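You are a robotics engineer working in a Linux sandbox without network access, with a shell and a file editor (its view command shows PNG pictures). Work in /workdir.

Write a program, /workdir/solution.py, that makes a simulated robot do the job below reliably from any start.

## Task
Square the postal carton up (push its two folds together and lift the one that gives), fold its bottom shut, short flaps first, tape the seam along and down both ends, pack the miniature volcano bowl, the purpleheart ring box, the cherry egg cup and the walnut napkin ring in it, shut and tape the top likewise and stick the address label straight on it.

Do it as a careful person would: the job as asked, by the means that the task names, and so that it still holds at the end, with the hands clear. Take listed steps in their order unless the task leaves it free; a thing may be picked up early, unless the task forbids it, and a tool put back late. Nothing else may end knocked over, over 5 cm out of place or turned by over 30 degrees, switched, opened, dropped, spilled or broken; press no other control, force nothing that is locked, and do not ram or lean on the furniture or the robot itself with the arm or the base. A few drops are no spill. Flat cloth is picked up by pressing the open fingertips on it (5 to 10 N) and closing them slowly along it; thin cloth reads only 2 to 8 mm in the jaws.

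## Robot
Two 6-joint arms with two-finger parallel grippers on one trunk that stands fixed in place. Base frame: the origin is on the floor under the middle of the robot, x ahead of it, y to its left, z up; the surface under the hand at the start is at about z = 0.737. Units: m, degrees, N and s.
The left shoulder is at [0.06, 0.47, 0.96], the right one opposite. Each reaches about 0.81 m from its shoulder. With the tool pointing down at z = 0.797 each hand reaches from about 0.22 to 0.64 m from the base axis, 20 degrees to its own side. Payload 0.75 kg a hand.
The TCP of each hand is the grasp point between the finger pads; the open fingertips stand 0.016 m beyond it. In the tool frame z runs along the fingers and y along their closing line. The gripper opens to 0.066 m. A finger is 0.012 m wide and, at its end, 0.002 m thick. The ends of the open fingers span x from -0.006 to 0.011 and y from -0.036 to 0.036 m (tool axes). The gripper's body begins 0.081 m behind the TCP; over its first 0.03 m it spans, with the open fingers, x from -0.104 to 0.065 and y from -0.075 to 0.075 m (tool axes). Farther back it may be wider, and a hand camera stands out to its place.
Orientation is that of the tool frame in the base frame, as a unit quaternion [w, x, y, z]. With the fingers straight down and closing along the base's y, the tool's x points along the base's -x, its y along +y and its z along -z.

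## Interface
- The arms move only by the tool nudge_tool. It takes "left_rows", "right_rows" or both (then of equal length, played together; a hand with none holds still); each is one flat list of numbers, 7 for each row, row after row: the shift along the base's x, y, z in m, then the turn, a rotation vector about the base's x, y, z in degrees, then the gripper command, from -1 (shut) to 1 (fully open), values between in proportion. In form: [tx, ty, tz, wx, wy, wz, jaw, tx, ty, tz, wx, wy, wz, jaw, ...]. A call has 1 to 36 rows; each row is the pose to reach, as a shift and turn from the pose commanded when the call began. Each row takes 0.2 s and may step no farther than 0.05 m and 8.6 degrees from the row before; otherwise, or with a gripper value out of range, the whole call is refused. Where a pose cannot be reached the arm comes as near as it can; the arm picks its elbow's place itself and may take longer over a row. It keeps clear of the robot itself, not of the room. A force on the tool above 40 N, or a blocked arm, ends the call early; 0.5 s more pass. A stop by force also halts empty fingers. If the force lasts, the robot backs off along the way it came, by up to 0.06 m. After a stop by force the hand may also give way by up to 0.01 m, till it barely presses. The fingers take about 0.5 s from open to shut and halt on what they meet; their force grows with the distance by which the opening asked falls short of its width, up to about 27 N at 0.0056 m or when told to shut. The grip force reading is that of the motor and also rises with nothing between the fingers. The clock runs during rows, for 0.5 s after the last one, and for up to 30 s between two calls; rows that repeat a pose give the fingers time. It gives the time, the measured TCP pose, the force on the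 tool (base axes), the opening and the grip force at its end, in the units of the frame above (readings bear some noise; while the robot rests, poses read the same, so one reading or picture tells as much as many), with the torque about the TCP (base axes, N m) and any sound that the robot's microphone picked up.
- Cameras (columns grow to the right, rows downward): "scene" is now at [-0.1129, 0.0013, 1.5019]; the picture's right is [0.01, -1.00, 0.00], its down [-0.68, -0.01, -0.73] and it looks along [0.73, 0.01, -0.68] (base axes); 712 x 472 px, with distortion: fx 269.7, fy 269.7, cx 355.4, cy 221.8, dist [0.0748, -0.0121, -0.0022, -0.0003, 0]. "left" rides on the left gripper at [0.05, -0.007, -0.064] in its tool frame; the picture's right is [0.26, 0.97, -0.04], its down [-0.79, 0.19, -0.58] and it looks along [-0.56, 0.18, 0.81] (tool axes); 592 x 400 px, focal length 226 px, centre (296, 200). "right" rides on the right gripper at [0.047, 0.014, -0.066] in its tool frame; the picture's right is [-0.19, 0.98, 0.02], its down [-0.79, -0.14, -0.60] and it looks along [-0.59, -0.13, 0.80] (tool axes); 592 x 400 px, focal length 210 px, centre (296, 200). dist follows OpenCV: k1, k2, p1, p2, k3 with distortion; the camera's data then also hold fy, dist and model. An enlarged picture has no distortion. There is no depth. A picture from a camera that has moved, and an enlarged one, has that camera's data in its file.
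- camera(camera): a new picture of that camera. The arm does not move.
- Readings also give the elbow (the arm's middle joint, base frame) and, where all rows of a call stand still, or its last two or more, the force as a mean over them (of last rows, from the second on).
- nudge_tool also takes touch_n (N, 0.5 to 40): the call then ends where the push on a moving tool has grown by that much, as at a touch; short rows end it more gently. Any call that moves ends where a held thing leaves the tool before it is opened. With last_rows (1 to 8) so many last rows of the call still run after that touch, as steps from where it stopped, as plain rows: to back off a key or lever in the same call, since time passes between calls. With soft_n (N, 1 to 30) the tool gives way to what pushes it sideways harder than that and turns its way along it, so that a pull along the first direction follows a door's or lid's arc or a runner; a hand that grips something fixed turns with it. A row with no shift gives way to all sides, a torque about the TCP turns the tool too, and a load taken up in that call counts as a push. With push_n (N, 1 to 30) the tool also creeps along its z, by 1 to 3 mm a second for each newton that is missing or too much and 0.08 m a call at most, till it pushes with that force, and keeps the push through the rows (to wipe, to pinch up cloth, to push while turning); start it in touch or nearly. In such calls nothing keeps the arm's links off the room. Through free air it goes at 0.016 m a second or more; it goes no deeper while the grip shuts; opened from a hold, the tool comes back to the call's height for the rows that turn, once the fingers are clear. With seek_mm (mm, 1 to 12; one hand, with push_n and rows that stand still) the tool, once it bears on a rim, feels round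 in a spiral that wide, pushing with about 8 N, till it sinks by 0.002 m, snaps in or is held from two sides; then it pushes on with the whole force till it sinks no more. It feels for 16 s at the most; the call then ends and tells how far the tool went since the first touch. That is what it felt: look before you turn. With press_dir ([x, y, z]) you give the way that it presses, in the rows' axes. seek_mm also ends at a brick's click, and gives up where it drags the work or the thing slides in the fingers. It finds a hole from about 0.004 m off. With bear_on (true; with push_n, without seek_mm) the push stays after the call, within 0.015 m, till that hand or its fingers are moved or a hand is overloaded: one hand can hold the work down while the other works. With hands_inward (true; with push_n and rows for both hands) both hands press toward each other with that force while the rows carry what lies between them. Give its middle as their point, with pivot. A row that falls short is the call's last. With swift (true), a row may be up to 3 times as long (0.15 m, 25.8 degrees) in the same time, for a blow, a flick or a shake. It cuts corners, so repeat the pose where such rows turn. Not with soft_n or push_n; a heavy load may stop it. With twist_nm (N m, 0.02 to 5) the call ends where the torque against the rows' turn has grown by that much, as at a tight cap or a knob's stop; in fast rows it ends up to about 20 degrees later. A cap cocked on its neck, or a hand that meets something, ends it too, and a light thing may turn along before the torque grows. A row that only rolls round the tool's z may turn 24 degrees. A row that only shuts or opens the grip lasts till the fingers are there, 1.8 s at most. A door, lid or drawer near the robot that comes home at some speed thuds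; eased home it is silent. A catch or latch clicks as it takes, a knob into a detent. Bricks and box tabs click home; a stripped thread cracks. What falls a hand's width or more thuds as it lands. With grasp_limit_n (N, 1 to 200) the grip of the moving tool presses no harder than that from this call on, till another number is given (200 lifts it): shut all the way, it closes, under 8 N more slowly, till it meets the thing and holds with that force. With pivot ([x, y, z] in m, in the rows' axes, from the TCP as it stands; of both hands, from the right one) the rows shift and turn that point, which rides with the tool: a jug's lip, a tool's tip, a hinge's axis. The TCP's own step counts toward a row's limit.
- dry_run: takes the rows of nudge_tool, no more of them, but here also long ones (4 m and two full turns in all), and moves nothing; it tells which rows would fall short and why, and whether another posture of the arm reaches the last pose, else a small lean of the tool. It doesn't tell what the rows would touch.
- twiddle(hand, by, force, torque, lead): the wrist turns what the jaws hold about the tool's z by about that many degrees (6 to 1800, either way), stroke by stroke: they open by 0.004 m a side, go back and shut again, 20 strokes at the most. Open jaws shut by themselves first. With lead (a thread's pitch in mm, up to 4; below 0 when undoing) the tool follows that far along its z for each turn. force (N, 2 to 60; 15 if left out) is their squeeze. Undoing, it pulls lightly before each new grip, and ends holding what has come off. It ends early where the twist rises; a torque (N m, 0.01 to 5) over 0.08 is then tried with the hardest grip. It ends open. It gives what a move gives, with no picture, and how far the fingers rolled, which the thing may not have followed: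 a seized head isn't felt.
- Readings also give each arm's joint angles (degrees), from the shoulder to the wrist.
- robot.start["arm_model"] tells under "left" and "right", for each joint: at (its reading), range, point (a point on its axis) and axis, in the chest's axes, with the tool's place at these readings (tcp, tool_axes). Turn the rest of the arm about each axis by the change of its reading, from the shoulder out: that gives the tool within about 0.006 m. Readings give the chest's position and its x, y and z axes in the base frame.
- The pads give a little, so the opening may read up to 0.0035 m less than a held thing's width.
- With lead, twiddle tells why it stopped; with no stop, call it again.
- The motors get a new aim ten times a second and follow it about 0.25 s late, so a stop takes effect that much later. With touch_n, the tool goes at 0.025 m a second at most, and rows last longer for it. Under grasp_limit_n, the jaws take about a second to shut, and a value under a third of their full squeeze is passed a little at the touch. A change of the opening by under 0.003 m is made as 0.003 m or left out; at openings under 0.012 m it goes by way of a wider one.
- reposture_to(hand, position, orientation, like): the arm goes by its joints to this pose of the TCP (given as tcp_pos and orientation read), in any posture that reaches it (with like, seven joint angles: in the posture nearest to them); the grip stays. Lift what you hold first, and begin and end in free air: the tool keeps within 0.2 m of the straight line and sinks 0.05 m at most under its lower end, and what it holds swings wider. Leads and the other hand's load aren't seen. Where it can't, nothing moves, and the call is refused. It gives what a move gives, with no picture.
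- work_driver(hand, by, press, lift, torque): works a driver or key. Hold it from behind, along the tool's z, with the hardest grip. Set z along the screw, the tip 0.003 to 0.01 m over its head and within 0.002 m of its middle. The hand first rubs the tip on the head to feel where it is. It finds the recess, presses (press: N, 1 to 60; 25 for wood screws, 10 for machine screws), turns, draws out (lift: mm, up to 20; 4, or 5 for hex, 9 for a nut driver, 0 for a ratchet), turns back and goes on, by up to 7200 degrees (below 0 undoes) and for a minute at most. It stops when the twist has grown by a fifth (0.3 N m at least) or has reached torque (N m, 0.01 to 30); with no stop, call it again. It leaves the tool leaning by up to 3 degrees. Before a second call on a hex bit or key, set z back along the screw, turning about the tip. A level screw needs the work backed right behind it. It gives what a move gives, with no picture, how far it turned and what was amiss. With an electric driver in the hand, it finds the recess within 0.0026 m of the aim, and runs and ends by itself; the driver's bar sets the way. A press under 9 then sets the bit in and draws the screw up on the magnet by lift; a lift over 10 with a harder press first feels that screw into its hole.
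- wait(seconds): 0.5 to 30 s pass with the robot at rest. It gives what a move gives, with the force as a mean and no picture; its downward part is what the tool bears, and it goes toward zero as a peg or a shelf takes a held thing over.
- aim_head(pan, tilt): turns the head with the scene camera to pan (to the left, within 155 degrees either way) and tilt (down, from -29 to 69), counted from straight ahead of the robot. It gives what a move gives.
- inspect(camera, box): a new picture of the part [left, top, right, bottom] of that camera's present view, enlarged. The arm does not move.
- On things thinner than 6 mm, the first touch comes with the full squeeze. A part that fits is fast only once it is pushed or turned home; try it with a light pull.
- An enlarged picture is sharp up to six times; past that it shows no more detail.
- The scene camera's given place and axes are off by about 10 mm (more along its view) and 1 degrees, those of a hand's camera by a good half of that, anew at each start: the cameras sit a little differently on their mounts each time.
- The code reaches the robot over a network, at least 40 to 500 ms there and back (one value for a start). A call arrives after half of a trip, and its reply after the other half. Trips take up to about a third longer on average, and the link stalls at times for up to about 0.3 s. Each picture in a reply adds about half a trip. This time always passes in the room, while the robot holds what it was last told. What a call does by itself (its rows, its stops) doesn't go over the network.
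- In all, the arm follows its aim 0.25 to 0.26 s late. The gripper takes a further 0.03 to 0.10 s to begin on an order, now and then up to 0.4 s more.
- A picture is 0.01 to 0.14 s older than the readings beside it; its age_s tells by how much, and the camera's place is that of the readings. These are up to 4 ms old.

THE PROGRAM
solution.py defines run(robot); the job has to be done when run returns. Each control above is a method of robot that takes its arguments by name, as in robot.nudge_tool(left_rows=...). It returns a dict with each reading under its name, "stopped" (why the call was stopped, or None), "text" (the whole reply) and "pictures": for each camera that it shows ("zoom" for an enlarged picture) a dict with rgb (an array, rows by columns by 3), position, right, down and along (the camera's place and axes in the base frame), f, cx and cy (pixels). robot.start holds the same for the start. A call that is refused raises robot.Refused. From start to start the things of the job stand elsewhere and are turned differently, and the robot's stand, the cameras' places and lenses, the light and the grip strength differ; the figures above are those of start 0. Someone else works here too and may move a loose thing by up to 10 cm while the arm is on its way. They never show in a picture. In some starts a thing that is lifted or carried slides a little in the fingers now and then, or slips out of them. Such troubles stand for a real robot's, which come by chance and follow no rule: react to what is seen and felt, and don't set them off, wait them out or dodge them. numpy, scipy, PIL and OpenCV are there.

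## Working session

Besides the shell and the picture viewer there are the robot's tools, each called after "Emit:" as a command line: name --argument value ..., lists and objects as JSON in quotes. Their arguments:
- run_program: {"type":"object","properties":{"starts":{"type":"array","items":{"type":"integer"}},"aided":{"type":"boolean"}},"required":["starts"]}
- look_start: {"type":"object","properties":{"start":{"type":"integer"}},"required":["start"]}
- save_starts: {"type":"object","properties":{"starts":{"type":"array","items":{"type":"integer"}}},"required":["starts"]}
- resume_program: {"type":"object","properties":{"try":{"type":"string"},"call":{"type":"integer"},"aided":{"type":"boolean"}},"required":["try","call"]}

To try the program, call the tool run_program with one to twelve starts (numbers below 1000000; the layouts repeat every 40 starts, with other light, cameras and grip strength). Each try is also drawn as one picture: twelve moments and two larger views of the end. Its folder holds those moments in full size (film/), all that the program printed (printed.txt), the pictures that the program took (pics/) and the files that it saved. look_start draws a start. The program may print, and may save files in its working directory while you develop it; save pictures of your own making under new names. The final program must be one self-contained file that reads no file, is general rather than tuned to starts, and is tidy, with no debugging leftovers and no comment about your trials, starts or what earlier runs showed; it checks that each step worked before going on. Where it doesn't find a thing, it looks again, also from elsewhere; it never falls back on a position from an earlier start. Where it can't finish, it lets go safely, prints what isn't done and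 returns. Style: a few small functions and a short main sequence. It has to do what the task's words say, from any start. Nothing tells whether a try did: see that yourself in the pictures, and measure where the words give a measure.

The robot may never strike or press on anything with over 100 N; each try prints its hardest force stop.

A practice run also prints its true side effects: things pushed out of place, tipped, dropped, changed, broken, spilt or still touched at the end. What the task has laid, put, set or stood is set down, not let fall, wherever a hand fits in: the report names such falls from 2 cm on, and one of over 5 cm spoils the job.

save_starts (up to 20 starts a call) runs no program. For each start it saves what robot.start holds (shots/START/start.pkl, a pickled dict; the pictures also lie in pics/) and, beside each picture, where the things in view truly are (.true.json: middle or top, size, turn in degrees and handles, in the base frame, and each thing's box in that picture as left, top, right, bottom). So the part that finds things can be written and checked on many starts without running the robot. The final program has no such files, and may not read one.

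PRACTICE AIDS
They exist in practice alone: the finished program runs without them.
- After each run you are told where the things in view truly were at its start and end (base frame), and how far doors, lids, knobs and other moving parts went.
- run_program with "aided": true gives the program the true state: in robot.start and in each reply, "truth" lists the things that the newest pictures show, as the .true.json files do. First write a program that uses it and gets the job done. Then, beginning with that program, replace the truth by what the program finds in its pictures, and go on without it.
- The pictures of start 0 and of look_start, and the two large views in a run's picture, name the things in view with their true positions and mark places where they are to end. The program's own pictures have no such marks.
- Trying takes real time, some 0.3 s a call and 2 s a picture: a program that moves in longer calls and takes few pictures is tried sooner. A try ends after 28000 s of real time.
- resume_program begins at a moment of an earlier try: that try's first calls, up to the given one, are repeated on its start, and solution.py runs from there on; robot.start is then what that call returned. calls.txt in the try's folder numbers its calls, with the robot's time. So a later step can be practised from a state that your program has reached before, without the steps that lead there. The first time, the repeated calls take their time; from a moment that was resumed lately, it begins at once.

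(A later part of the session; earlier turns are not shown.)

```bash
cd /workdir && sed -n '116,168p' runs/101_start100/log.txt | cut -c1-200; cat src/d_things.py
```

```text
== 7 pack_one #0 call 421 t 848 cpu 90
  423 napkin ring 0.25 402 385 37 | e -56 224 yaw 57
  search ring box 0.12 0.82
  pack volcano bowl -900 -900 -900 40
  in volcano bowl 10 1000 126
  search volcano bowl 0.18 0.60
  437 grip: 311 144 758 yaw -71 tilt 0 z -1 20 tip 309 148 4 | r -1 1 -1 F 1 4 2 g 41
  442 put: 368 -74 768 yaw -48 tilt 0 z 9 30 tip 364 -71 14 | r 1 -1 -1 F 1 1 2 g 41
  446 carton 0.44 402 -119 -14 88 -18 1 -23 2 | e ? yaw -14 tilt 90 a -1 tb-24
== 8 pack_one #0 call 446 t 896 cpu 94
  448 napkin ring 0.25 402 385 35 | e -56 224 yaw 57
  pack egg cup -900 -900 -900
  shift egg cup left 409 155 748 -> 310 110 748 0 44 44 45 45 46 47 48 48 48 49 49 49 ease 100 100 -1.00
  search egg cup 0.48 0.82
  460 grip: 405 157 770 yaw 17 tilt 2 z -1 45 tip 407 159 12 | l -2 0 -2 F -2 1 2 g 48
  465 put: 308 112 771 yaw 16 tilt 3 z 0 46 tip 310 114 14 | l 0 1 -0 F 0 -2 2 g 48
  470 carton 0.44 402 -119 -14 88 -18 1 -23 2 | e ? yaw -14 tilt 90 a -1 tb-24
== 8 pack_one #1 call 470 t 938 cpu 100
  472 napkin ring 0.25 402 385 34 | e 49 269 yaw 60
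  pack egg cup 80 -900 -900
  in egg cup 12 8 -135
  search egg cup 0.32 0.82
  483 grip: 305 108 771 yaw 11 tilt 6 z -2 48 tip 311 117 16 | r 3 1 2 F 0 0 5 g 50
  489 put: 395 -136 783 yaw 152 tilt 6 z 10 60 tip 381 -143 26 | r -0 -0 2 F -1 0 6 g 49
  494 carton 0.45 402 -119 -14 88 -18 0 -23 2 | e ? yaw -14 tilt 90 a -1 tb-24
== 9 pack_one #0 call 494 t 994 cpu 103
  495 napkin ring 0.25 404 386 35 | e 40 489 yaw 173 TILT 5
  pack napkin ring -900 -900
  shift ring box left 501 155 748 -> 310 110 748 -20 42 43 44 45 46 47 48 48 48 49 49 49 ease 100 70 -1.00
  search ring box 0.47 0.78
  507 grip: 502 157 766 yaw 175 tilt 0 z -1 37 tip 502 153 8 | l 0 1 -3 F -1 2 4 g 42
  512 put: 312 110 768 yaw 155 tilt 0 z 1 40 tip 310 106 11 | l 1 -1 0 F 0 -2 2 g 42
  517 carton 0.45 402 -119 -14 88 -18 1 -23 2 | e ? yaw -14 tilt 90 a -1 tb-24
== 9 pack_one #1 call 517 t 1032 cpu 108
  518 napkin ring 0.26 402 385 34 | e 38 488 yaw 173 TILT 5
  pack ring box -900 79
  in ring box 11 5 60
  search ring box 0.34 0.82
  529 grip: 310 111 766 yaw 156 tilt 0 z -1 37 tip 311 114 9 | r -2 1 -3 F 0 2 3 g 42
  534 put: 431 -88 780 yaw 142 tilt 1 z 13 52 tip 434 -87 22 | r 1 -1 1 F 2 1 1 g 42
  538 carton 0.46 402 -119 -14 88 -18 1 -23 1 | e ? yaw -14 tilt 90 a -1 tb-24
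== 10 pack_one #0 call 538 t 1076 cpu 110
  539 napkin ring 0.26 402 385 32 | e 38 488 yaw 173 TILT 5
  pack napkin ring -900
  shift napkin ring left 402 385 748 -> 310 110 748 0 39 40 43 44 45 47 48 48 48 49 49 49 ease -426 100 -1.00
  541 FAILED the napkin ring is out of reach @927: 421 -42 799 yaw -14 tilt 90 a -1 tb-24
  549 carton 0.45 402 -119 -14 88 -18 1 -23 1 | e ? yaw -14 tilt 90 a -1 tb-24
== 10 pack_one #1 call 549 t 1092 cpu 115
  550 napkin ring 0.24 402 385 34 | e 38 488 yaw 173 TILT 5
  pack napkin ring -900
  shift napkin ring left 402 385 748 -> 310 110 748 0 39 40 43 44 45 47 48 48 48 49 49 49 ease -426 100 -1.00
  552 FAILED the napkin ring is out of reach @927: 421 -42 799 yaw -14 tilt 90 a -1 tb-24
  560 carton 0.46 402 -119 -14 88 -18 1 -23 1 | e ? yaw -14 tilt 90 a -1 tb-24


LONG, SHORT, WALL, FLAP, BOARD = 0.21, 0.15, 0.101, 0.075, 0.004
LEVEL = (90, 90, 90, 90)
LYING, UPRIGHT, ON_END = np.eye(3), turn(X, 90), turn(Y, 90) @ turn(X, 90)
LABEL, FEEDER = np.array([0.114, 0.076, 0.0003]), 0.075
CUP, RING, CASE, BOWL = ITEMS = "egg cup", "napkin ring", "ring box", "volcano bowl"
Kind = namedtuple("Kind", "area turns parts_mm")
KINDS = {
    "carton": Kind(((0.24, 0.62), (-0.38, 0.14)), 90, None),
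    "tape gun": Kind(((0.3, 0.64), (-0.64, -0.22)), 90, [
        *turned((54, 5, 54, 53), (37, 52, 37, 53.2), (14, 53, 14, 58), at=(37, 9, 0)), *turned((12, 5, 12, 55), at=(140, -50, 0)),
        block((107, -11.7, 29), [(46, -87.5, 0), (0.3, 0, 0), (0, 0, 48)]), block((-87, -17, 29), np.diag((125, 20, 31))),
        np.array([[(-38, -32, z), (140, -54, z), (70, 23, z), (-38, 23, z)] for z in (0.4, 3.4)])]),
    "label feeder": Kind(((0.42, 0.68), (-0.12, 0.36)), 70, [
        block(1000 * FEEDER * Z, np.diag(1000 * LABEL)), block((31, 0, 36), np.diag((108, 119, 72)))]),
    "screw rack": Kind(((0.32, 0.6), (0.1, 0.5)), 90, [
        block((0, 0, 14), np.diag((240, 60, 28))), block((100, 0, 102), np.diag((14, 70, 14)))]),
    CUP: Kind(((0.22, 0.68), (-0.2, 0.4)), 0, turned((19, 0, 19, 1.5), (19.5, 22, 23, 40.5), (20.5, 39, 20.5, 40.7))),
    RING: Kind(((0.22, 0.68), (-0.2, 0.4)), 0, turned((23, 0, 24.5, 8.5), (24, 24, 23.5, 31), (17, 30, 17, 31.2))),
    CASE: Kind(((0.22, 0.68), (-0.2, 0.4)), 0, turned((22.5, 0, 22.5, 28.5), (6, 37, 6, 37.5))),
    BOWL: Kind(((0.22, 0.68), (-0.2, 0.4)), 90, [turned((12, 0, 21, 12))[0] * (1.3, 1, 1), *turned((13, 12.2, 4.5, 21))])}


def rigid_shape(name, size=1.0):
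    return [part * size / 1000 for part in KINDS[name].parts_mm]


def carton_shape(stance, base, shut, angle, *flaps):
    """Each wall with its two flaps. The carton's own axes run along its front wall, toward the flaps that move, and to the back.

    Shut flaps span the whole end, since tape hides their seam."""
    end, parts = slope(X, angle), []
    for k, (along, middle) in enumerate(((X, -SHORT * end), (end, LONG * X), (-X, SHORT * end), (-end, -LONG * X))):
        out = np.cross(Y, along)
        middle, (length, height) = (middle + BOARD * out) / 2, (SHORT, WALL - 2 * BOARD) if k % 2 else (LONG, WALL)
        parts.append(block(middle, (length * along, height * Y, BOARD * out)))
        for side, fold, whole in ((Y, np.radians(flaps[k]), shut), (-Y, 0, base)):
            flap = -2 * middle if whole else FLAP * (side * np.cos(fold) - out * np.sin(fold))
            parts.append(block(middle + (height * side + flap) / 2, ((length - 0.006) * along, flap, BOARD * unit(np.cross(along, flap)))))
    parts = np.array(parts) @ stance.T
    return parts - parts[..., 2].min() * Z


def placed(parts, pose):
    return [part @ pose.R.T + pose.p for part in parts]


class Thing(namedtuple("Thing", "shape table place spread")):
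    """Something on the table. Its place is x, y, yaw and the numbers of its shape; each is unsure by its spread."""

    def model(self, x, y, yaw, *own):
        return placed(self.shape(*own), Pose((x, y, self.table), turn(Z, yaw)))

    parts = property(lambda self: self.model(*self.place))
    solid = property(lambda self: bounds(self.parts, self.place[2]))
    pose = property(lambda self: Pose(np.array([*self.place[:2], self.table]), turn(Z, self.place[2])))


class Carton(namedtuple("Carton", "centre yaw angle stance flaps base", defaults=(2, LYING, (0, 0, 0, 0), False))):
    """The angle is that of its walls. Upright, its flaps are the left, far, right and near one; base: those below are shut."""
    axes = property(lambda self: turn(Z, self.yaw) @ self.stance)
    upright = property(lambda self: self.stance[2, 1] > 0.5)
    seam = property(lambda self: heading(self.yaw))
    left = property(lambda self: heading(self.yaw + 90))
    rim = property(lambda self: self.centre + (WALL / 2 - 0.003) * Z)
    lid = property(lambda self: self.centre + (WALL + BOARD) / 2 * Z)


PARK = Pose(np.array([0.3, 0.45, 1.03]), DOWN), Pose(np.array([0.4, -0.45, 1.12]), DOWN)


class Worker(Rig):
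    """The robot with what it has seen."""
    gun_out = pressed = False

    def __init__(self, robot):
        super().__init__(robot)
        self.table, self.things, self.matches, self.carton, self.hoped, self.attempt = 0.74, {}, {}, None, [], 0
        self.call("aim_head", pan=-10, tilt=52)
        self.head = self.view("scene")

    def view(self, camera):
        view = View(self.call("camera", camera=camera)["pictures"][camera], np.zeros(6))
        if camera in SIDE:
            arm = getattr(self, camera)
            R = arm.R @ arm.told.R.T
            view.correct(np.r_[arm.p + R @ (view.eye - arm.told.p) - view.eye, np.radians(rotvec(R))])
        return view

    def look(self, points, border, camera="scene"):
        """An enlarged picture of some points, with a border in metres."""
        view = self.head if camera == "scene" else self.view(camera)
        pixels = view.pixel(np.reshape(points, (-1, 1, 3)) + border * np.vstack([view.axes.T, -view.axes.T]))
        box = np.clip([(pixels.real.min(), pixels.imag.min()), (pixels.real.max(), pixels.imag.max())], 0, view.size - 1)
        return Shot(self.call("inspect", camera=camera, box=[int(v) for v in box.flat])["pictures"]["zoom"], view.error)

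    def look_for(self, name, points, border, camera="scene"):
        shot = self.look(points, border, camera)
        for other in self.things.keys() - {name} if name in ITEMS else ():
            shot.blank(self.things[other].parts)
        return shot

    def look_closely(self, name, guesses):
        shot = self.look_for(name, np.vstack([corners(guess.parts) for guess in guesses]), 0.07 if name in ITEMS else 0.04)
        match, place, guess = best_of((*fit(shot, guess.model, guess.place, guess.spread), guess) for guess in guesses)
        if name == "carton" and guess.spread[-1] > 1:
            for k, doubt in zip(range(4, 8), 2 * (0.018, 0.005)):
                place[k] = max((place[k], *range(-20, 111, 10)), key=lambda fold: shot.match(
                    guess.model(*place[:k], fold, *place[k + 1:]), 3) - doubt * (fold != place[k]))
            match, place = fit(shot, guess.model, place, np.divide(guess.spread, 2), (4, 2, 1))
        return match, guess._replace(place=place)

    def see(self, name, guesses=None):
        """Look at a thing where it should be; failing that, search for it with the head and then with a hand's camera."""
        guesses, (area, turns, _) = guesses or [self.things[name]], KINDS[name]
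        known, best = guesses if name in self.matches else [], self.matches.get(name, 0)
        turns = 30 if known and name == "carton" else turns
        match, thing = self.look_closely(name, known) if known else (0, None)
        if match <= 0.72 * best:
            log('  search', name, f'{match:.2f} {best:.2f}')  # dbg
            side, ground, best = "left" if sum(area[1]) > 0 else "right", list(product(*area, [self.table])), 0
            for camera in ("scene", side):
                self.swing(*PARK)
                if camera == side:
                    self.swing(**{side: Pose(np.array([0.28, 0.2 * SIDE[side], 1.1]), DOWN)})
                shot = self.look_for(name, ground, 0.04 if name in ITEMS else 0.13, camera)
                self.swing(*PARK)
                match, thing = self.look_closely(name, [*known, best_of(search(shot, guess, area, turns) for guess in guesses)[1]])
                if match > (0.17 if name == "carton" else 0.28):
                    break
            else:
                raise Failed(f"the {name} was not found")
        seen(self, name, thing, match)  # dbg
        self.things[name], self.matches[name] = thing, max(match, best)
        return thing

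    def approach(self, name, left=None, right=None):
        """Take the hands near a thing and see that it is still there."""
        before = corners(self.things[name].parts)
        self.swing(left, right)
        shifts = corners(self.see(name).parts) - before
        if norm(shifts.mean(0)) > 0.007 or name not in ITEMS and np.abs(shifts).max() > 0.015:
            raise Failed(f"the {name} was moved")
        self.swing(left, right)

    def solids(self, *without):
        """The things seen on the table, and its crowded back and left end, as blocks."""
        found = [TABLE_BACK]
        for name, thing in self.things.items():
            if name not in without:
                found += [thing.solid] if name in (*ITEMS, "carton") else [bounds([part], thing.place[2]) for part in thing.parts]
            if name == "screw rack":
                found.append(Solid(thing.pose.p + 0.17 * thing.pose.R[:, 1], thing.pose.R[:, 0], (0.2, 0.12), 0.0, self.table + 0.07))
        return found


def lying(fold, yaw, angle=2):
    """The carton lying on its front wall, with its left fold at a point of the table."""
    return Carton(fold + (LONG * heading(yaw) + SHORT * slope(heading(yaw), angle)) / 2 + BOARD * Z, yaw, angle)


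def left_fold(carton):
    return carton.centre - lying(np.zeros(3), carton.yaw, carton.angle).centre


def as_carton(thing):
    (stance, base, _), (yaw, angle, *flaps) = thing.shape.args, thing.place[2:]
    return Carton(corners(thing.parts[::3]).mean(0), yaw, max(angle, 1), stance, flaps, base)


def as_thing(carton, table):
    shut = norm(np.subtract(carton.flaps, LEVEL)) < 1
    return Thing(partial(carton_shape, carton.stance, carton.base, shut), table, (*carton.centre[:2], carton.yaw, carton.angle, *carton.flaps),
                 (0.012, 0.012, 5, min(5, carton.angle / 3), *4 * [6 if carton.upright and not shut else 0.01]))


def see_carton(g, *cartons):
    """Look which of these states the carton is in, and just how."""
    g.swing(*PARK)
    g.carton = as_carton(g.see("carton", [as_thing(carton, g.table) for carton in cartons]))
    return g.carton


WEDGE = np.array([(3.1 + s * (5.5 + d / 4), y, 16.3 - d) for d in (0, 10, 26) for y in (0.3 + d / 26, 2.3 + 0.31 * d) for s in (1, -1)]) / 1000
SHOWN = np.array([[(0.3, 0.2, 0.9), (0.42, 0.18, 0.89), (0.44, -0.06, 0.9), (0.29, -0.08, 0.89), (0.3, 0.05, 0.97)],
                  [(0.3, -0.36, 0.9), (0.46, -0.3, 0.9), (0.44, -0.08, 0.9), (0.3, 0.05, 0.89), (0.3, -0.15, 0.97)]])
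USUAL_ERRORS = np.r_[3 * [0.008], 3 * [0.015], 2 * [0.7, 0.6, 0, 0.7, 2.5, 2, 2.5, 0.004, 0.004, 0.003]]


def showing_poses(g, arm, point, random):
    """Poses of all kinds in which the head sees both open fingertips at a point."""
    for R in Rot.from_quat(random.normal(size=(3000, 4))).as_matrix():
        pose, (across, _, along) = tip_at(point, R, OPEN), np.abs(unit(g.head.eye - point) @ R)
        if across > 0.45 and along < 0.7 and ease(arm, [pose], [TABLE._replace(top=0.86), TABLE_BACK]) > 0.8 and abs(arm.angles(pose)[4]) < 110:
            yield pose


def fingertips(arm, before, shot):
    """The pixels of the open fingertips that have come into a picture, each with its place on the hand."""
    change = shot.tone - before.tone
    dark = np.median(shot.tone[change[..., 0] < np.percentile(change[..., 0], 3)], 0)
    finger = np.sign(norm(change, axis=-1) - np.maximum(0.25, norm(shot.tone - dark, axis=-1))) * (norm(before.tone - dark, axis=-1) > 0.35)
    wedges, matches = [(WEDGE + arm.gap / 2 * Y) * (1, s, 1) for s in (1, -1)], []
    for wedge in wedges:
        end, whole = (cv2.fillConvexPoly(np.zeros_like(finger), shot.hull(arm.p + part @ arm.R.T), 1) for part in (wedge[:8], wedge))
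        shape = (2 * whole - 1) * cv2.dilate(end, np.ones((19, 19)))
        matches.append(cv2.matchTemplate(np.pad(finger, 120), shape, cv2.TM_CCORR) / (np.abs(shape).sum() + 1))
    for wedge, own, other in zip(wedges, matches, matches[::-1]):
        (x, y), tip = cv2.minMaxLoc(own + cv2.dilate(other, np.ones((31, 31))))[3], wedge[:4].mean(0)
        if own[y, x] > 0.72:
            yield shot.pixel(arm.p + arm.R @ tip) + complex(x - 120, y - 120), tip


def calibrate(g):
    """Set the head's camera and both arms right by the sight of the fingertips."""
    sights, random = [], np.random.default_rng(0)
    for arm, points in zip(g.arms, SHOWN):
        g.swing(*PARK)
        for point, before in [(point, g.look(point, 0.075)) for point in points]:
            for pose in islice(showing_poses(g, arm, point, random), 3):
                arm.swing(pose)
                shot = g.look(point, 0.075)
                sights += [(arm, arm.q, before, *found) for found in fingertips(arm, before, shot)]

    def misses(errors):
        eye, g.left.error, g.right.error = np.split(errors * USUAL_ERRORS, (6, 16))
        d = np.array([(view.correct(eye).pixel(*placed([tip], arm.pose(q))) - pixel) / view.f for arm, q, view, pixel, tip in sights])
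        return np.r_[1000 * d.real, 1000 * d.imag, errors]
    errors = least_squares(misses, least_squares(misses, np.zeros(26), loss="soft_l1").x, loss="cauchy", f_scale=2).x
    r = np.abs(misses(errors)[:-26])  # dbg
    eye, g.left.error, g.right.error = np.split(errors * USUAL_ERRORS, (6, 16))
    g.head.correct(eye)
    log('calib', len(sights), f'{np.median(r):.2f} {np.percentile(r, 90):.1f} |', fmt(eye * 1000), *('| ' + fmt(a.error * np.r_[7 * [10], 3 * [1000]]) for a in g.arms))  # dbg


def near_edge(g):
    """The line, as x for y, at which the head sees the dark floor give way to the table."""
    y, lines = np.linspace(-0.05, 0.3, 80), list(product(np.arange(-0.16, 0.17, 0.02), np.arange(0.19, 0.33, 0.003)))
    points = np.array([np.c_[np.polyval(line, y), y, 0 * y + g.table] for line in lines])
    shot = g.look(points[:, ::79], 0.03)
    far, near = (sample(shot.tone, shot.pixel(points + shift * X)) for shift in (0.004, -0.004))
    return lines[(far - near).sum((1, 2)).argmax()]


def find_one(g, names):
    """Search for the first of some things. Items look alike from afar, so a close look tells which one it has found."""
    def guess(name, place):
        own = (1,) if name in ITEMS else ()
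        return [Thing(partial(rigid_shape, name), g.table, (*place[:3], *own), (0.005, 0.005, 5, *np.multiply(own, 0.04)))]
    place = g.see(names[0], guess(names[0], (0, 0, 0))).place
    if names[0] in ITEMS and names[1:]:
        del g.things[names[0]], g.matches[names[0]]
        match, thing, name = best_of((*g.look_closely(name, guess(name, place)), name) for name in names)
        g.things[name], g.matches[name] = thing, match


def find_flat(g):
    """The flat carton. The table's edge can pass for that of a flap, but only the true place is of one colour all over."""
    flat = see_carton(g, Carton(np.zeros(3), -90), Carton(np.zeros(3), 90))
    shot, face = g.look(flat.centre, 0.25), np.array([list(product(np.linspace(-0.16, 0.16, 30), np.linspace(-0.11, 0.11, 20), [0]))])

    def mottle(centre):
        colours = sample(shot.tone, shot.pixel(centre + face @ flat.axes.T))[0, :, 1:]
        return np.abs(colours - np.median(colours, 0)).mean() * (1 + 8 * norm(centre - flat.centre))
    return flat._replace(centre=min((flat.centre + s * FLAP * flat.left for s in (0, -1, 1)), key=mottle))


def survey(g):
    """Find the table's height by a touch on the flat carton, and then every thing."""
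    calibrate(g)
    flat = find_flat(g)
    touch = tip_at(flat.centre + 0.03 * Z, tool_axes(slope(heading(40), -80), -X), SHUT)
    g.right.swing(above(touch, 0.04))
    g.right.move(touch, free=True)
    feel_down(g.right, 0.05)
    g.table = g.right.tip[2] - 0.0132
    g.right.move(above(touch, 0.04))
    g.swing(*(pose._replace(jaw=OPEN) for pose in PARK))
    see_carton(g, flat)
    while missing := [name for name in KINDS if name not in g.things]:
        find_one(g, missing)
    g.gun_home, g.edge = g.things["tape gun"].pose, near_edge(g)
    log('table edge', fmt(V(np.polyval(g.edge, 0.1) * 1000, g.edge[0] * 57)))  # dbg
```

Emit:
run_program --starts '[100,89,81,133,94,96,109,93]' --aided true

```text
start 100: the program ran to its end; ended at 391 s after 214 calls; force stops 0; side effects: none; picture: runs/102_start100/film.png
truly, at the start (base frame, m): miniature volcano bowl middle [0.309, 0.111, 0.757], turned -73.0 degrees; postal carton inside top [0.462, -0.137, 0.825], turned -101.0 degrees; purpleheart ring box middle [0.318, 0.002, 0.766], turned -163.0 degrees; cherry egg cup middle [0.415, 0.145, 0.769], turned 6.0 degrees; walnut napkin ring middle [0.43, 0.06, 0.763], turned 46.0 degrees; address label middle [0.584, 0.055, 0.822], turned -90.0 degrees; jaw screw middle [0.352, 0.215, 0.781], turned -167.0 degrees; jaw screw middle [0.397, 0.226, 0.781], turned -167.0 degrees; jaw screw middle [0.441, 0.236, 0.781], turned -167.0 degrees; red hex key middle [0.539, 0.259, 0.804], turned -77.0 degrees; screw rack middle [0.441, 0.236, 0.765], turned -77.0 degrees; jaw screw middle [0.486, 0.247, 0.781], turned -167.0 degrees; postal carton back bottom flap middle [0.39, -0.276, 0.758], turned to 0.0 degrees (shut 90.0, open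 0.0); postal carton front bottom flap middle [0.419, -0.128, 0.749], turned to 0.0 degrees (shut 90.0, open 0.0); postal carton left bottom flap middle [0.428, -0.1, 0.755], turned to 0.0 degrees (shut 90.0, open 0.0); postal carton right bottom flap middle [0.388, -0.306, 0.751], turned to -0.0 degrees (shut 90.0, open 0.0)
truly, at the end (base frame, m): postal carton middle [0.406, -0.16, 0.749], turned -92.0 degrees; miniature volcano bowl middle [0.309, 0.111, 0.757], turned -73.0 degrees; postal carton inside top [0.361, -0.159, 0.825], turned -92.0 degrees; purpleheart ring box middle [0.502, 0.152, 0.766], turned -163.0 degrees; cherry egg cup middle [0.415, 0.145, 0.769], turned 6.0 degrees; walnut napkin ring middle [0.471, 0.051, 0.763], turned -35.0 degrees; address label middle [0.584, 0.055, 0.822], turned -90.0 degrees; dovetail jaw middle [0.412, 0.394, 0.76], turned -41.0 degrees; dovetail jaw middle [0.364, 0.593, 0.76], turned 98.0 degrees; postal carton right wall middle [0.402, -0.264, 0.826], turned to 92.3 degrees (shut 90.0, open 0.0); jaw screw middle [0.352, 0.215, 0.781], turned -167.0 degrees; jaw screw middle [0.397, 0.226, 0.781], turned -167.0 degrees; postal carton right top flap middle [0.487, -0.267, 0.826], turned to 0.2 degrees (shut 90.0, open 0.0); postal carton right bottom flap middle [0.318, -0.261, 0.826], turned to -0.0 degrees (shut 90.0, open 0.0); jaw screw middle [0.441, 0.236, 0.781], turned -167.0 degrees; red hex key middle [0.539, 0.259, 0.804], turned -77.0 degrees
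truly, parts that move: postal carton back bottom flap turns from 90 (shut) to 0 (open) degrees: 0 at the start, 0 to 0 on the way, 0 at the end; postal carton front bottom flap turns from 90 (shut) to 0 (open) degrees: 0 at the start, 0 to 0.1 on the way, 0.1 at the end; postal carton left bottom flap turns from 90 (shut) to 0 (open) degrees: 0 at the start, 0 to 0 on the way, 0 at the end; postal carton right bottom flap turns from 90 (shut) to 0 (open) degrees: -0 at the start, -0 to -0 on the way, -0 at the end; postal carton back wall turns from 90 (shut) to 0 (open) degrees: 178 at the start, 45 to 178 on the way, 87.7 at the end; postal carton left wall turns from 90 (shut) to 0 (open) degrees: 2 at the start, 2 to 98.9 on the way, 97.8 at the end; postal carton left top flap turns from 90 (shut) to 0 (open) degrees: 0 at the start, 0 to 0 on the way, 0 at the end; postal carton front top flap turns from 90 (shut) to 0 (open) degrees: 0 at the start, 0 to 0 on the way, 0 at the end

start 89: the program ran to its end; ended at 397 s after 220 calls; force stops 0; side effects: none; picture: runs/102_start89/film.png
truly, at the start (base frame, m): postal carton middle [0.43, -0.087, 0.744], turned -97.0 degrees; miniature volcano bowl middle [0.298, 0.219, 0.753], turned 89.0 degrees; postal carton inside top [0.386, -0.082, 0.821], turned -97.0 degrees; purpleheart ring box middle [0.454, 0.182, 0.765], turned -179.0 degrees; cherry egg cup middle [0.286, 0.027, 0.762], turned -4.0 degrees; walnut napkin ring middle [0.372, 0.061, 0.758], turned 10.0 degrees; address label middle [0.554, 0.099, 0.818], turned -90.0 degrees; postal carton back bottom flap middle [0.323, -0.225, 0.753], turned to 0.0 degrees (shut 90.0, open 0.0); postal carton back wall middle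 [0.411, -0.236, 0.753], turned to 178.0 degrees (shut 90.0, open 0.0); postal carton front bottom flap middle [0.342, -0.076, 0.744], turned to 0.0 degrees (shut 90.0, open 0.0); postal carton left bottom flap middle [0.349, -0.047, 0.751], turned to 0.0 degrees (shut 90.0, open 0.0); postal carton left wall middle [0.434, -0.058, 0.751], turned to 2.0 degrees (shut 90.0, open 0.0); postal carton back top flap middle [0.499, -0.247, 0.753], turned to 0.0 degrees (shut 90.0, open 0.0); jaw screw middle [0.426, 0.323, 0.777], turned 165.0 degrees; jaw screw middle [0.381, 0.335, 0.777], turned 165.0 degrees; red hex key middle [0.566, 0.284, 0.8], turned -106.0 degrees
truly, at the end (base frame, m): postal carton middle [0.351, -0.1, 0.744], turned -93.0 degrees; miniature volcano bowl middle [0.298, 0.219, 0.753], turned 89.0 degrees; purpleheart ring box middle [0.454, 0.182, 0.765], turned -179.0 degrees; cherry egg cup middle [0.365, 0.186, 0.762], turned -23.0 degrees; walnut napkin ring middle [0.285, 0.299, 0.758], turned 13.0 degrees; address label middle [0.554, 0.099, 0.818], turned -90.0 degrees; jaw screw middle [0.381, 0.335, 0.777], turned 165.0 degrees; dovetail jaw middle [0.299, 0.532, 0.756], turned 57.0 degrees; jaw screw middle [0.426, 0.323, 0.777], turned 165.0 degrees; dovetail jaw middle [0.333, 0.63, 0.756], turned 74.0 degrees; screw rack middle [0.47, 0.311, 0.761], turned -105.0 degrees; red tape gun middle [0.476, -0.422, 0.772], turned 10.0 degrees; dovetail jaw middle [0.44, 0.642, 0.756], turned 106.0 degrees; red hex key middle [0.566, 0.284, 0.8], turned -106.0 degrees; dovetail jaw middle [0.529, 0.549, 0.756], turned 46.0 degrees; postal carton right top flap middle [0.431, -0.208, 0.821], turned to 0.0 degrees (shut 90.0, open 0.0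)
truly, parts that move: postal carton back bottom flap turns from 90 (shut) to 0 (open) degrees: 0 at the start, 0 to 0 on the way, 0 at the end; postal carton back wall turns from 90 (shut) to 0 (open) degrees: 178 at the start, 45 to 178 on the way, 87.7 at the end; postal carton front bottom flap turns from 90 (shut) to 0 (open) degrees: 0 at the start, 0 to 0.2 on the way, 0.2 at the end; postal carton left bottom flap turns from 90 (shut) to 0 (open) degrees: 0 at the start, 0 to 0.7 on the way, 0.7 at the end; postal carton left wall turns from 90 (shut) to 0 (open) degrees: 2 at the start, 2 to 135 on the way, 92.3 at the end; postal carton back top flap turns from 90 (shut) to 0 (open) degrees: 0 at the start, 0 to 0 on the way, 0 at the end; postal carton left top flap turns from 90 (shut) to 0 (open) degrees: 0 at the start, 0 to 0 on the way, 0 at the end; postal carton front top flap turns from 90 (shut) to 0 (open) degrees: 0 at the start, 0 to 0 on the way, 0 at the end

start 81: the program ran to its end; ended at 403 s after 216 calls; force stops 0; side effects: none; picture: runs/102_start81/film.png
truly, at the start (base frame, m): miniature volcano bowl middle [0.301, 0.241, 0.752], turned -43.0 degrees; postal carton inside top [0.432, -0.081, 0.821], turned -71.0 degrees; purpleheart ring box middle [0.323, 0.156, 0.764], turned -64.0 degrees; cherry egg cup middle [0.391, 0.23, 0.762], turned -84.0 degrees; walnut napkin ring middle [0.425, 0.111, 0.758], turned -93.0 degrees; address label middle [0.564, 0.174, 0.818], turned -98.0 degrees; postal carton left bottom flap middle [0.384, -0.066, 0.751], turned to 0.0 degrees (shut 90.0, open 0.0); postal carton front bottom flap middle [0.39, -0.096, 0.744], turned to 0.0 degrees (shut 90.0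, open 0.0); postal carton left wall middle [0.464, -0.038, 0.751], turned to 2.0 degrees (shut 90.0, open 0.0); postal carton back bottom flap middle [0.44, -0.237, 0.753], turned to 0.0 degrees (shut 90.0, open 0.0); postal carton left top flap middle [0.544, -0.01, 0.751], turned to 0.0 degrees (shut 90.0, open 0.0); postal carton back wall middle [0.523, -0.208, 0.753], turned to 178.0 degrees (shut 90.0, open 0.0); postal carton front top flap middle [0.558, -0.037, 0.744], turned to 0.0 degrees (shut 90.0, open 0.0); postal carton back top flap middle [0.607, -0.179, 0.753], turned to 0.0 degrees (shut 90.0, open 0.0); jaw screw middle [0.352, 0.354, 0.776], turned 170.0 degrees; jaw screw middle [0.443, 0.337, 0.776], turned 170.0 degrees
truly, at the end (base frame, m): postal carton middle [0.361, -0.052, 0.744], turned -84.0 degrees; miniature volcano bowl middle [0.301, 0.241, 0.752], turned -43.0 degrees; postal carton inside top [0.316, -0.057, 0.821], turned -84.0 degrees; purpleheart ring box middle [0.453, 0.189, 0.764], turned -64.0 degrees; cherry egg cup middle [0.391, 0.23, 0.762], turned -84.0 degrees; walnut napkin ring middle [0.352, 0.284, 0.758], turned -13.0 degrees; address label middle [0.564, 0.174, 0.818], turned -98.0 degrees; jaw screw middle [0.352, 0.354, 0.776], turned 170.0 degrees; dovetail jaw middle [0.32, 0.596, 0.756], turned 93.0 degrees; dovetail jaw middle [0.415, 0.542, 0.756], turned 11.0 degrees; screw rack middle [0.443, 0.337, 0.761], turned -100.0 degrees; red hex key middle [0.541, 0.32, 0.799], turned -100.0 degrees; red tape gun middle [0.505, -0.38, 0.771], turned -14.0 degrees; dovetail jaw middle [0.443, 0.669, 0.756], turned 93.0 degrees; postal carton right wall middle [0.372, -0.155, 0.821], turned to 92.3 degrees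 (shut 90.0, open 0.0); postal carton right bottom flap middle [0.287, -0.164, 0.821], turned to -0.0 degrees (shut 90.0, open 0.0)
truly, parts that move: postal carton left bottom flap turns from 90 (shut) to 0 (open) degrees: 0 at the start, 0 to 0.2 on the way, 0.2 at the end; postal carton front bottom flap turns from 90 (shut) to 0 (open) degrees: 0 at the start, 0 to 0.8 on the way, 0.8 at the end; postal carton left wall turns from 90 (shut) to 0 (open) degrees: 2 at the start, 2 to 135 on the way, 92.3 at the end; postal carton back bottom flap turns from 90 (shut) to 0 (open) degrees: 0 at the start, 0 to 0 on the way, 0 at the end; postal carton left top flap turns from 90 (shut) to 0 (open) degrees: 0 at the start, 0 to 0 on the way, 0 at the end; postal carton back wall turns from 90 (shut) to 0 (open) degrees: 178 at the start, 45 to 178 on the way, 87.7 at the end; postal carton front top flap turns from 90 (shut) to 0 (open) degrees: 0 at the start, 0 to 0 on the way, 0 at the end; postal carton back top flap turns from 90 (shut) to 0 (open) degrees: 0 at the start, 0 to 0 on the way, 0 at the end

start 133: the program ran to its end; ended at 573 s after 343 calls; force stops 1, the hardest at 40 N; side effects: none; picture: runs/102_start133/film.png
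truly, at the start (base frame, m): postal carton middle [0.37, -0.13, 0.74], turned -94.0 degrees; miniature volcano bowl middle [0.264, 0.101, 0.748], turned -169.0 degrees; postal carton inside top [0.325, -0.127, 0.816], turned -94.0 degrees; purpleheart ring box middle [0.643, -0.097, 0.757], turned 65.0 degrees; cherry egg cup middle [0.391, 0.122, 0.759], turned 98.0 degrees; walnut napkin ring middle [0.344, 0.066, 0.754], turned 83.0 degrees; address label middle [0.522, 0.084, 0.813], turned -81.0 degrees; postal carton left bottom flap middle [0.287, -0.094, 0.746], turned to 0.0 degrees (shut 90.0, open 0.0); postal carton front bottom flap middle [0.281, -0.124, 0.74], turned to 0.0 degrees (shut 90.0, open 0.0); postal carton left wall middle [0.372, -0.099, 0.746], turned to 2.0 degrees (shut 90.0, open 0.0); postal carton back bottom flap middle [0.271, -0.273, 0.749], turned to 0.0 degrees (shut 90.0, open 0.0); postal carton back wall middle [0.36, -0.279, 0.749], turned to 178.0 degrees (shut 90.0, open 0.0); postal carton left top flap middle [0.456, -0.105, 0.746], turned to 0.0 degrees (shut 90.0, open 0.0); postal carton front top flap middle [0.458, -0.135, 0.74], turned to 0.0 degrees (shut 90.0, open 0.0); postal carton back top flap middle [0.449, -0.285, 0.749], turned to 0.0 degrees (shut 90.0, open 0.0); jaw screw middle [0.457, 0.234, 0.772], turned -169.0 degrees
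truly, at the end (base frame, m): postal carton middle [0.36, -0.097, 0.74], turned -80.0 degrees; miniature volcano bowl middle [0.287, 0.25, 0.748], turned -109.0 degrees; postal carton inside top [0.316, -0.104, 0.816], turned -80.0 degrees; purpleheart ring box middle [0.468, 0.167, 0.757], turned 45.0 degrees; cherry egg cup middle [0.391, 0.122, 0.759], turned 98.0 degrees; walnut napkin ring middle [0.51, -0.016, 0.754], turned 124.0 degrees; address label middle [0.522, 0.084, 0.813], turned -81.0 degrees; dovetail jaw middle [0.274, 0.473, 0.751], turned 9.0 degrees; dovetail jaw middle [0.302, 0.6, 0.751], turned 52.0 degrees; dovetail jaw middle [0.457, 0.549, 0.751], turned 81.0 degrees; red tape gun middle [0.498, -0.474, 0.767], turned -37.0 degrees; red hex key middle [0.555, 0.252, 0.795], turned -79.0 degrees; screw rack middle [0.457, 0.234, 0.756], turned -79.0 degrees; postal carton right wall middle [0.377, -0.199, 0.817], turned to 92.3 degrees (shut 90.0, open 0.0); postal carton right bottom flap middle [0.293, -0.213, 0.817], turned to -0.0 degrees (shut 90.0, open 0.0); postal carton right top flap middle [0.461, -0.185, 0.817], turned to -0.0 degrees (shut 90.0, open 0.0)
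truly, parts that move: postal carton left bottom flap turns from 90 (shut) to 0 (open) degrees: 0 at the start, 0 to 0 on the way, 0 at the end; postal carton front bottom flap turns from 90 (shut) to 0 (open) degrees: 0 at the start, 0 to 0.2 on the way, 0.2 at the end; postal carton left wall turns from 90 (shut) to 0 (open) degrees: 2 at the start, 2 to 135 on the way, 92.3 at the end; postal carton back bottom flap turns from 90 (shut) to 0 (open) degrees: 0 at the start, 0 to 0 on the way, 0 at the end; postal carton back wall turns from 90 (shut) to 0 (open) degrees: 178 at the start, 45 to 178 on the way, 87.7 at the end; postal carton left top flap turns from 90 (shut) to 0 (open) degrees: 0 at the start, 0 to 0 on the way, 0 at the end; postal carton front top flap turns from 90 (shut) to 0 (open) degrees: 0 at the start, 0 to 0.1 on the way, 0.1 at the end; postal carton back top flap turns from 90 (shut) to 0 (open) degrees: 0 at the start, 0 to 0 on the way, 0 at the end

start 94: the program ran to its end; ended at 360 s after 202 calls; force stops 0; side effects: none; picture: runs/102_start94/film.png
truly, at the start (base frame, m): postal carton middle [0.423, -0.08, 0.736], turned -85.0 degrees; miniature volcano bowl middle [0.333, 0.197, 0.744], turned -9.0 degrees; postal carton inside top [0.378, -0.083, 0.813], turned -85.0 degrees; purpleheart ring box middle [0.289, 0.101, 0.754], turned 87.0 degrees; cherry egg cup middle [0.36, 0.09, 0.755], turned -6.0 degrees; walnut napkin ring middle [0.437, 0.191, 0.75], turned -70.0 degrees; address label middle [0.605, 0.155, 0.809], turned -87.0 degrees; red hex key middle [0.534, 0.286, 0.791], turned -107.0 degrees; jaw screw middle [0.438, 0.315, 0.768], turned 163.0 degrees; jaw screw middle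 [0.394, 0.329, 0.768], turned 163.0 degrees; jaw screw middle [0.482, 0.302, 0.768], turned 163.0 degrees; jaw screw middle [0.35, 0.343, 0.768], turned 163.0 degrees; screw rack middle [0.438, 0.315, 0.753], turned -107.0 degrees; postal carton front bottom flap middle [0.334, -0.087, 0.736], turned to 0.0 degrees (shut 90.0, open 0.0); postal carton back bottom flap middle [0.347, -0.236, 0.745], turned to 0.0 degrees (shut 90.0, open 0.0); postal carton left bottom flap middle [0.336, -0.057, 0.742], turned to 0.0 degrees (shut 90.0, open 0.0)
truly, at the end (base frame, m): postal carton middle [0.421, -0.098, 0.736], turned -89.0 degrees; miniature volcano bowl middle [0.333, 0.197, 0.744], turned -9.0 degrees; postal carton inside top [0.377, -0.099, 0.813], turned -89.0 degrees; purpleheart ring box middle [0.289, 0.101, 0.754], turned 87.0 degrees; cherry egg cup middle [0.287, 0.261, 0.755], turned -6.0 degrees; walnut napkin ring middle [0.437, 0.191, 0.75], turned -70.0 degrees; address label middle [0.605, 0.155, 0.809], turned -87.0 degrees; jaw screw middle [0.35, 0.343, 0.768], turned 163.0 degrees; dovetail jaw middle [0.36, 0.461, 0.748], turned -6.0 degrees; jaw screw middle [0.394, 0.329, 0.768], turned 163.0 degrees; jaw screw middle [0.438, 0.315, 0.768], turned 163.0 degrees; dovetail jaw middle [0.377, 0.606, 0.748], turned 66.0 degrees; dovetail jaw middle [0.435, 0.557, 0.748], turned 142.0 degrees; screw rack middle [0.438, 0.315, 0.753], turned -107.0 degrees; red hex key middle [0.534, 0.286, 0.791], turned -107.0 degrees; jaw screw middle [0.482, 0.302, 0.768], turned 163.0 degrees
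truly, parts that move: postal carton front bottom flap turns from 90 (shut) to 0 (open) degrees: 0 at the start, 0 to 0 on the way, 0 at the end; postal carton back bottom flap turns from 90 (shut) to 0 (open) degrees: 0 at the start, 0 to 0 on the way, 0 at the end; postal carton left bottom flap turns from 90 (shut) to 0 (open) degrees: 0 at the start, 0 to 0 on the way, 0 at the end; postal carton left wall turns from 90 (shut) to 0 (open) degrees: 2 at the start, 2 to 135 on the way, 92.3 at the end; postal carton left top flap turns from 90 (shut) to 0 (open) degrees: 0 at the start, 0 to 0 on the way, 0 at the end; postal carton front top flap turns from 90 (shut) to 0 (open) degrees: 0 at the start, 0 to 0.3 on the way, 0.3 at the end; postal carton back wall turns from 90 (shut) to 0 (open) degrees: 178 at the start, 45 to 178 on the way, 87.7 at the end; postal carton back top flap turns from 90 (shut) to 0 (open) degrees: 0 at the start, 0 to 0 on the way, 0 at the end

start 96: the program ran to its end; ended at 332 s after 196 calls; force stops 0; side effects: none; picture: runs/102_start96/film.png
truly, at the start (base frame, m): postal carton middle [0.426, -0.13, 0.75], turned -89.0 degrees; miniature volcano bowl middle [0.274, 0.127, 0.758], turned 46.0 degrees; postal carton inside top [0.382, -0.131, 0.827], turned -89.0 degrees; purpleheart ring box middle [0.451, 0.139, 0.769], turned -168.0 degrees; cherry egg cup middle [0.277, 0.029, 0.768], turned 65.0 degrees; walnut napkin ring middle [0.365, 0.15, 0.764], turned -89.0 degrees; address label middle [0.542, 0.073, 0.823], turned -89.0 degrees; postal carton front bottom flap middle [0.338, -0.132, 0.75], turned to 0.0 degrees (shut 90.0, open 0.0); postal carton left bottom flap middle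 [0.341, -0.101, 0.756], turned to 0.0 degrees (shut 90.0, open 0.0); postal carton back bottom flap middle [0.341, -0.281, 0.759], turned to 0.0 degrees (shut 90.0, open 0.0); postal carton left wall middle [0.426, -0.099, 0.756], turned to 2.0 degrees (shut 90.0, open 0.0); postal carton back wall middle [0.43, -0.279, 0.759], turned to 178.0 degrees (shut 90.0, open 0.0); postal carton front top flap middle [0.515, -0.127, 0.75], turned to 0.0 degrees (shut 90.0, open 0.0); postal carton left top flap middle [0.511, -0.097, 0.756], turned to 0.0 degrees (shut 90.0, open 0.0); postal carton back top flap middle [0.519, -0.277, 0.759], turned to 0.0 degrees (shut 90.0, open 0.0); jaw screw middle [0.334, 0.248, 0.782], turned -173.0 degrees
truly, at the end (base frame, m): postal carton middle [0.377, -0.133, 0.75], turned -92.0 degrees; miniature volcano bowl middle [0.274, 0.127, 0.758], turned 46.0 degrees; postal carton inside top [0.333, -0.132, 0.827], turned -92.0 degrees; purpleheart ring box middle [0.451, 0.139, 0.769], turned -168.0 degrees; cherry egg cup middle [0.425, 0.074, 0.768], turned 105.0 degrees; walnut napkin ring middle [0.365, 0.15, 0.764], turned -89.0 degrees; address label middle [0.542, 0.073, 0.823], turned -89.0 degrees; dovetail jaw middle [0.274, 0.479, 0.762], turned -11.0 degrees; dovetail jaw middle [0.327, 0.593, 0.762], turned 92.0 degrees; jaw screw middle [0.334, 0.248, 0.782], turned -173.0 degrees; dovetail jaw middle [0.423, 0.579, 0.762], turned 117.0 degrees; red tape gun middle [0.449, -0.471, 0.777], turned 40.0 degrees; red hex key middle [0.525, 0.27, 0.805], turned -83.0 degrees; screw rack middle [0.425, 0.258, 0.767], turned -83.0 degrees; postal carton right wall middle [0.373, -0.237, 0.827], turned to 92.2 degrees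 (shut 90.0, open 0.0); postal carton right top flap middle [0.458, -0.24, 0.827], turned to -0.0 degrees (shut 90.0, open 0.0)
truly, parts that move: postal carton front bottom flap turns from 90 (shut) to 0 (open) degrees: 0 at the start, 0 to 1.3 on the way, 1.3 at the end; postal carton left bottom flap turns from 90 (shut) to 0 (open) degrees: 0 at the start, 0 to 0 on the way, 0 at the end; postal carton back bottom flap turns from 90 (shut) to 0 (open) degrees: 0 at the start, 0 to 0 on the way, 0 at the end; postal carton left wall turns from 90 (shut) to 0 (open) degrees: 2 at the start, 2 to 135 on the way, 92.2 at the end; postal carton back wall turns from 90 (shut) to 0 (open) degrees: 178 at the start, 45 to 178 on the way, 87.8 at the end; postal carton front top flap turns from 90 (shut) to 0 (open) degrees: 0 at the start, 0 to 0.1 on the way, 0.1 at the end; postal carton left top flap turns from 90 (shut) to 0 (open) degrees: 0 at the start, 0 to 0 on the way, 0 at the end; postal carton back top flap turns from 90 (shut) to 0 (open) degrees: 0 at the start, -5.6 to 0 on the way, -1.3 at the end

start 109: the program ran to its end; ended at 443 s after 262 calls; force stops 0; side effects: none; picture: runs/102_start109/film.png
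truly, at the start (base frame, m): postal carton middle [0.378, -0.197, 0.737], turned -66.0 degrees; miniature volcano bowl middle [0.305, 0.05, 0.745], turned 159.0 degrees; postal carton inside top [0.337, -0.215, 0.814], turned -66.0 degrees; purpleheart ring box middle [0.302, -0.039, 0.756], turned 15.0 degrees; cherry egg cup middle [0.426, 0.003, 0.757], turned 81.0 degrees; walnut napkin ring middle [0.446, 0.082, 0.752], turned -117.0 degrees; address label middle [0.554, 0.014, 0.81], turned -98.0 degrees; postal carton left bottom flap middle [0.288, -0.203, 0.744], turned to 0.0 degrees (shut 90.0, open 0.0); postal carton left wall middle [0.366, -0.169, 0.744], turned to 2.0 degrees (shut 90.0, open 0.0); jaw screw middle [0.374, 0.173, 0.769], turned -172.0 degrees; postal carton front bottom flap middle [0.296, -0.232, 0.737], turned to 0.0 degrees (shut 90.0, open 0.0); jaw screw middle [0.42, 0.18, 0.769], turned -172.0 degrees; postal carton back wall middle [0.438, -0.335, 0.746], turned to 178.0 degrees (shut 90.0, open 0.0); postal carton back bottom flap middle [0.356, -0.37, 0.746], turned to 0.0 degrees (shut 90.0, open 0.0); postal carton left top flap middle [0.444, -0.136, 0.744], turned to 0.0 degrees (shut 90.0, open 0.0); postal carton front top flap middle [0.459, -0.162, 0.737], turned to 0.0 degrees (shut 90.0, open 0.0)
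truly, at the end (base frame, m): postal carton middle [0.363, -0.18, 0.737], turned -83.0 degrees; miniature volcano bowl middle [0.282, 0.125, 0.745], turned -120.0 degrees; postal carton inside top [0.319, -0.185, 0.814], turned -83.0 degrees; purpleheart ring box middle [0.509, 0.117, 0.756], turned 12.0 degrees; cherry egg cup middle [0.368, 0.087, 0.757], turned 81.0 degrees; walnut napkin ring middle [0.446, 0.082, 0.752], turned -117.0 degrees; address label middle [0.554, 0.014, 0.81], turned -98.0 degrees; dovetail jaw middle [0.383, 0.531, 0.749], turned 133.0 degrees; dovetail jaw middle [0.391, 0.357, 0.749], turned 24.0 degrees; dovetail jaw middle [0.482, 0.44, 0.749], turned 113.0 degrees; postal carton right wall middle [0.375, -0.283, 0.814], turned to 92.2 degrees (shut 90.0, open 0.0); postal carton right top flap middle [0.459, -0.273, 0.814], turned to -0.0 degrees (shut 90.0, open 0.0); postal carton right bottom flap middle [0.291, -0.293, 0.814], turned to -0.0 degrees (shut 90.0, open 0.0); postal carton back wall middle [0.362, -0.174, 0.891], turned to 87.8 degrees (shut 90.0, open 0.0); postal carton back top flap middle [0.45, -0.163, 0.891], turned to 0.0 degrees (shut 90.0, open 0.0); postal carton back bottom flap middle [0.274, -0.184, 0.891], turned to 0.0 degrees (shut 90.0, open 0.0)
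truly, parts that move: postal carton left bottom flap turns from 90 (shut) to 0 (open) degrees: 0 at the start, 0 to 2 on the way, 1.3 at the end; postal carton left wall turns from 90 (shut) to 0 (open) degrees: 2 at the start, 2 to 135 on the way, 92.2 at the end; postal carton front bottom flap turns from 90 (shut) to 0 (open) degrees: 0 at the start, 0 to 0 on the way, 0 at the end; postal carton back wall turns from 90 (shut) to 0 (open) degrees: 178 at the start, 45 to 178 on the way, 87.8 at the end; postal carton back bottom flap turns from 90 (shut) to 0 (open) degrees: 0 at the start, 0 to 0 on the way, 0 at the end; postal carton left top flap turns from 90 (shut) to 0 (open) degrees: 0 at the start, 0 to 0 on the way, 0 at the end; postal carton front top flap turns from 90 (shut) to 0 (open) degrees: 0 at the start, 0 to 0 on the way, 0 at the end; postal carton back top flap turns from 90 (shut) to 0 (open) degrees: 0 at the start, 0 to 0 on the way, 0 at the end

start 93: the program ran to its end; ended at 591 s after 319 calls; force stops 0; side effects: none; picture: runs/102_start93/film.png
truly, at the start (base frame, m): postal carton middle [0.37, -0.13, 0.74], turned -94.0 degrees; miniature volcano bowl middle [0.264, 0.101, 0.748], turned -169.0 degrees; postal carton inside top [0.325, -0.127, 0.816], turned -94.0 degrees; purpleheart ring box middle [0.643, -0.097, 0.757], turned 65.0 degrees; cherry egg cup middle [0.391, 0.122, 0.759], turned 98.0 degrees; walnut napkin ring middle [0.344, 0.066, 0.754], turned 83.0 degrees; address label middle [0.522, 0.084, 0.813], turned -81.0 degrees; jaw screw middle [0.366, 0.217, 0.772], turned -169.0 degrees; jaw screw middle [0.411, 0.225, 0.772], turned -169.0 degrees; jaw screw middle [0.457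, 0.234, 0.772], turned -169.0 degrees; label feeder middle [0.548, 0.088, 0.775], turned -81.0 degrees; screw rack middle [0.457, 0.234, 0.756], turned -79.0 degrees; postal carton left wall middle [0.372, -0.099, 0.746], turned to 2.0 degrees (shut 90.0, open 0.0); postal carton left bottom flap middle [0.287, -0.094, 0.746], turned to 0.0 degrees (shut 90.0, open 0.0); red hex key middle [0.555, 0.252, 0.795], turned -79.0 degrees; jaw screw middle [0.502, 0.242, 0.772], turned -169.0 degrees
truly, at the end (base frame, m): postal carton middle [0.374, -0.098, 0.74], turned -77.0 degrees; miniature volcano bowl middle [0.281, 0.201, 0.748], turned -108.0 degrees; postal carton inside top [0.33, -0.108, 0.816], turned -77.0 degrees; purpleheart ring box middle [0.458, 0.171, 0.757], turned 85.0 degrees; cherry egg cup middle [0.391, 0.122, 0.759], turned 98.0 degrees; walnut napkin ring middle [0.301, 0.081, 0.754], turned 85.0 degrees; address label middle [0.522, 0.084, 0.813], turned -81.0 degrees; dovetail jaw middle [0.274, 0.473, 0.751], turned 9.0 degrees; dovetail jaw middle [0.302, 0.601, 0.751], turned 52.0 degrees; dovetail jaw middle [0.457, 0.549, 0.751], turned 81.0 degrees; jaw screw middle [0.366, 0.217, 0.772], turned -169.0 degrees; jaw screw middle [0.411, 0.225, 0.772], turned -169.0 degrees; jaw screw middle [0.457, 0.234, 0.772], turned -169.0 degrees; red tape gun middle [0.498, -0.473, 0.767], turned -37.0 degrees; red hex key middle [0.555, 0.252, 0.795], turned -79.0 degrees; screw rack middle [0.457, 0.234, 0.756], turned -79.0 degrees
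truly, parts that move: postal carton left wall turns from 90 (shut) to 0 (open) degrees: 2 at the start, 2 to 135 on the way, 92.3 at the end; postal carton left bottom flap turns from 90 (shut) to 0 (open) degrees: 0 at the start, 0 to 0 on the way, 0 at the end; postal carton left top flap turns from 90 (shut) to 0 (open) degrees: 0 at the start, 0 to 0 on the way, 0 at the end; postal carton front top flap turns from 90 (shut) to 0 (open) degrees: 0 at the start, 0 to 0 on the way, 0 at the end; postal carton front bottom flap turns from 90 (shut) to 0 (open) degrees: 0 at the start, 0 to 0.1 on the way, 0.1 at the end; postal carton back top flap turns from 90 (shut) to 0 (open) degrees: 0 at the start, 0 to 0 on the way, 0 at the end; postal carton back wall turns from 90 (shut) to 0 (open) degrees: 178 at the start, 45 to 178 on the way, 87.7 at the end; postal carton back bottom flap turns from 90 (shut) to 0 (open) degrees: 0 at the start, 0 to 0 on the way, 0 at the end
```

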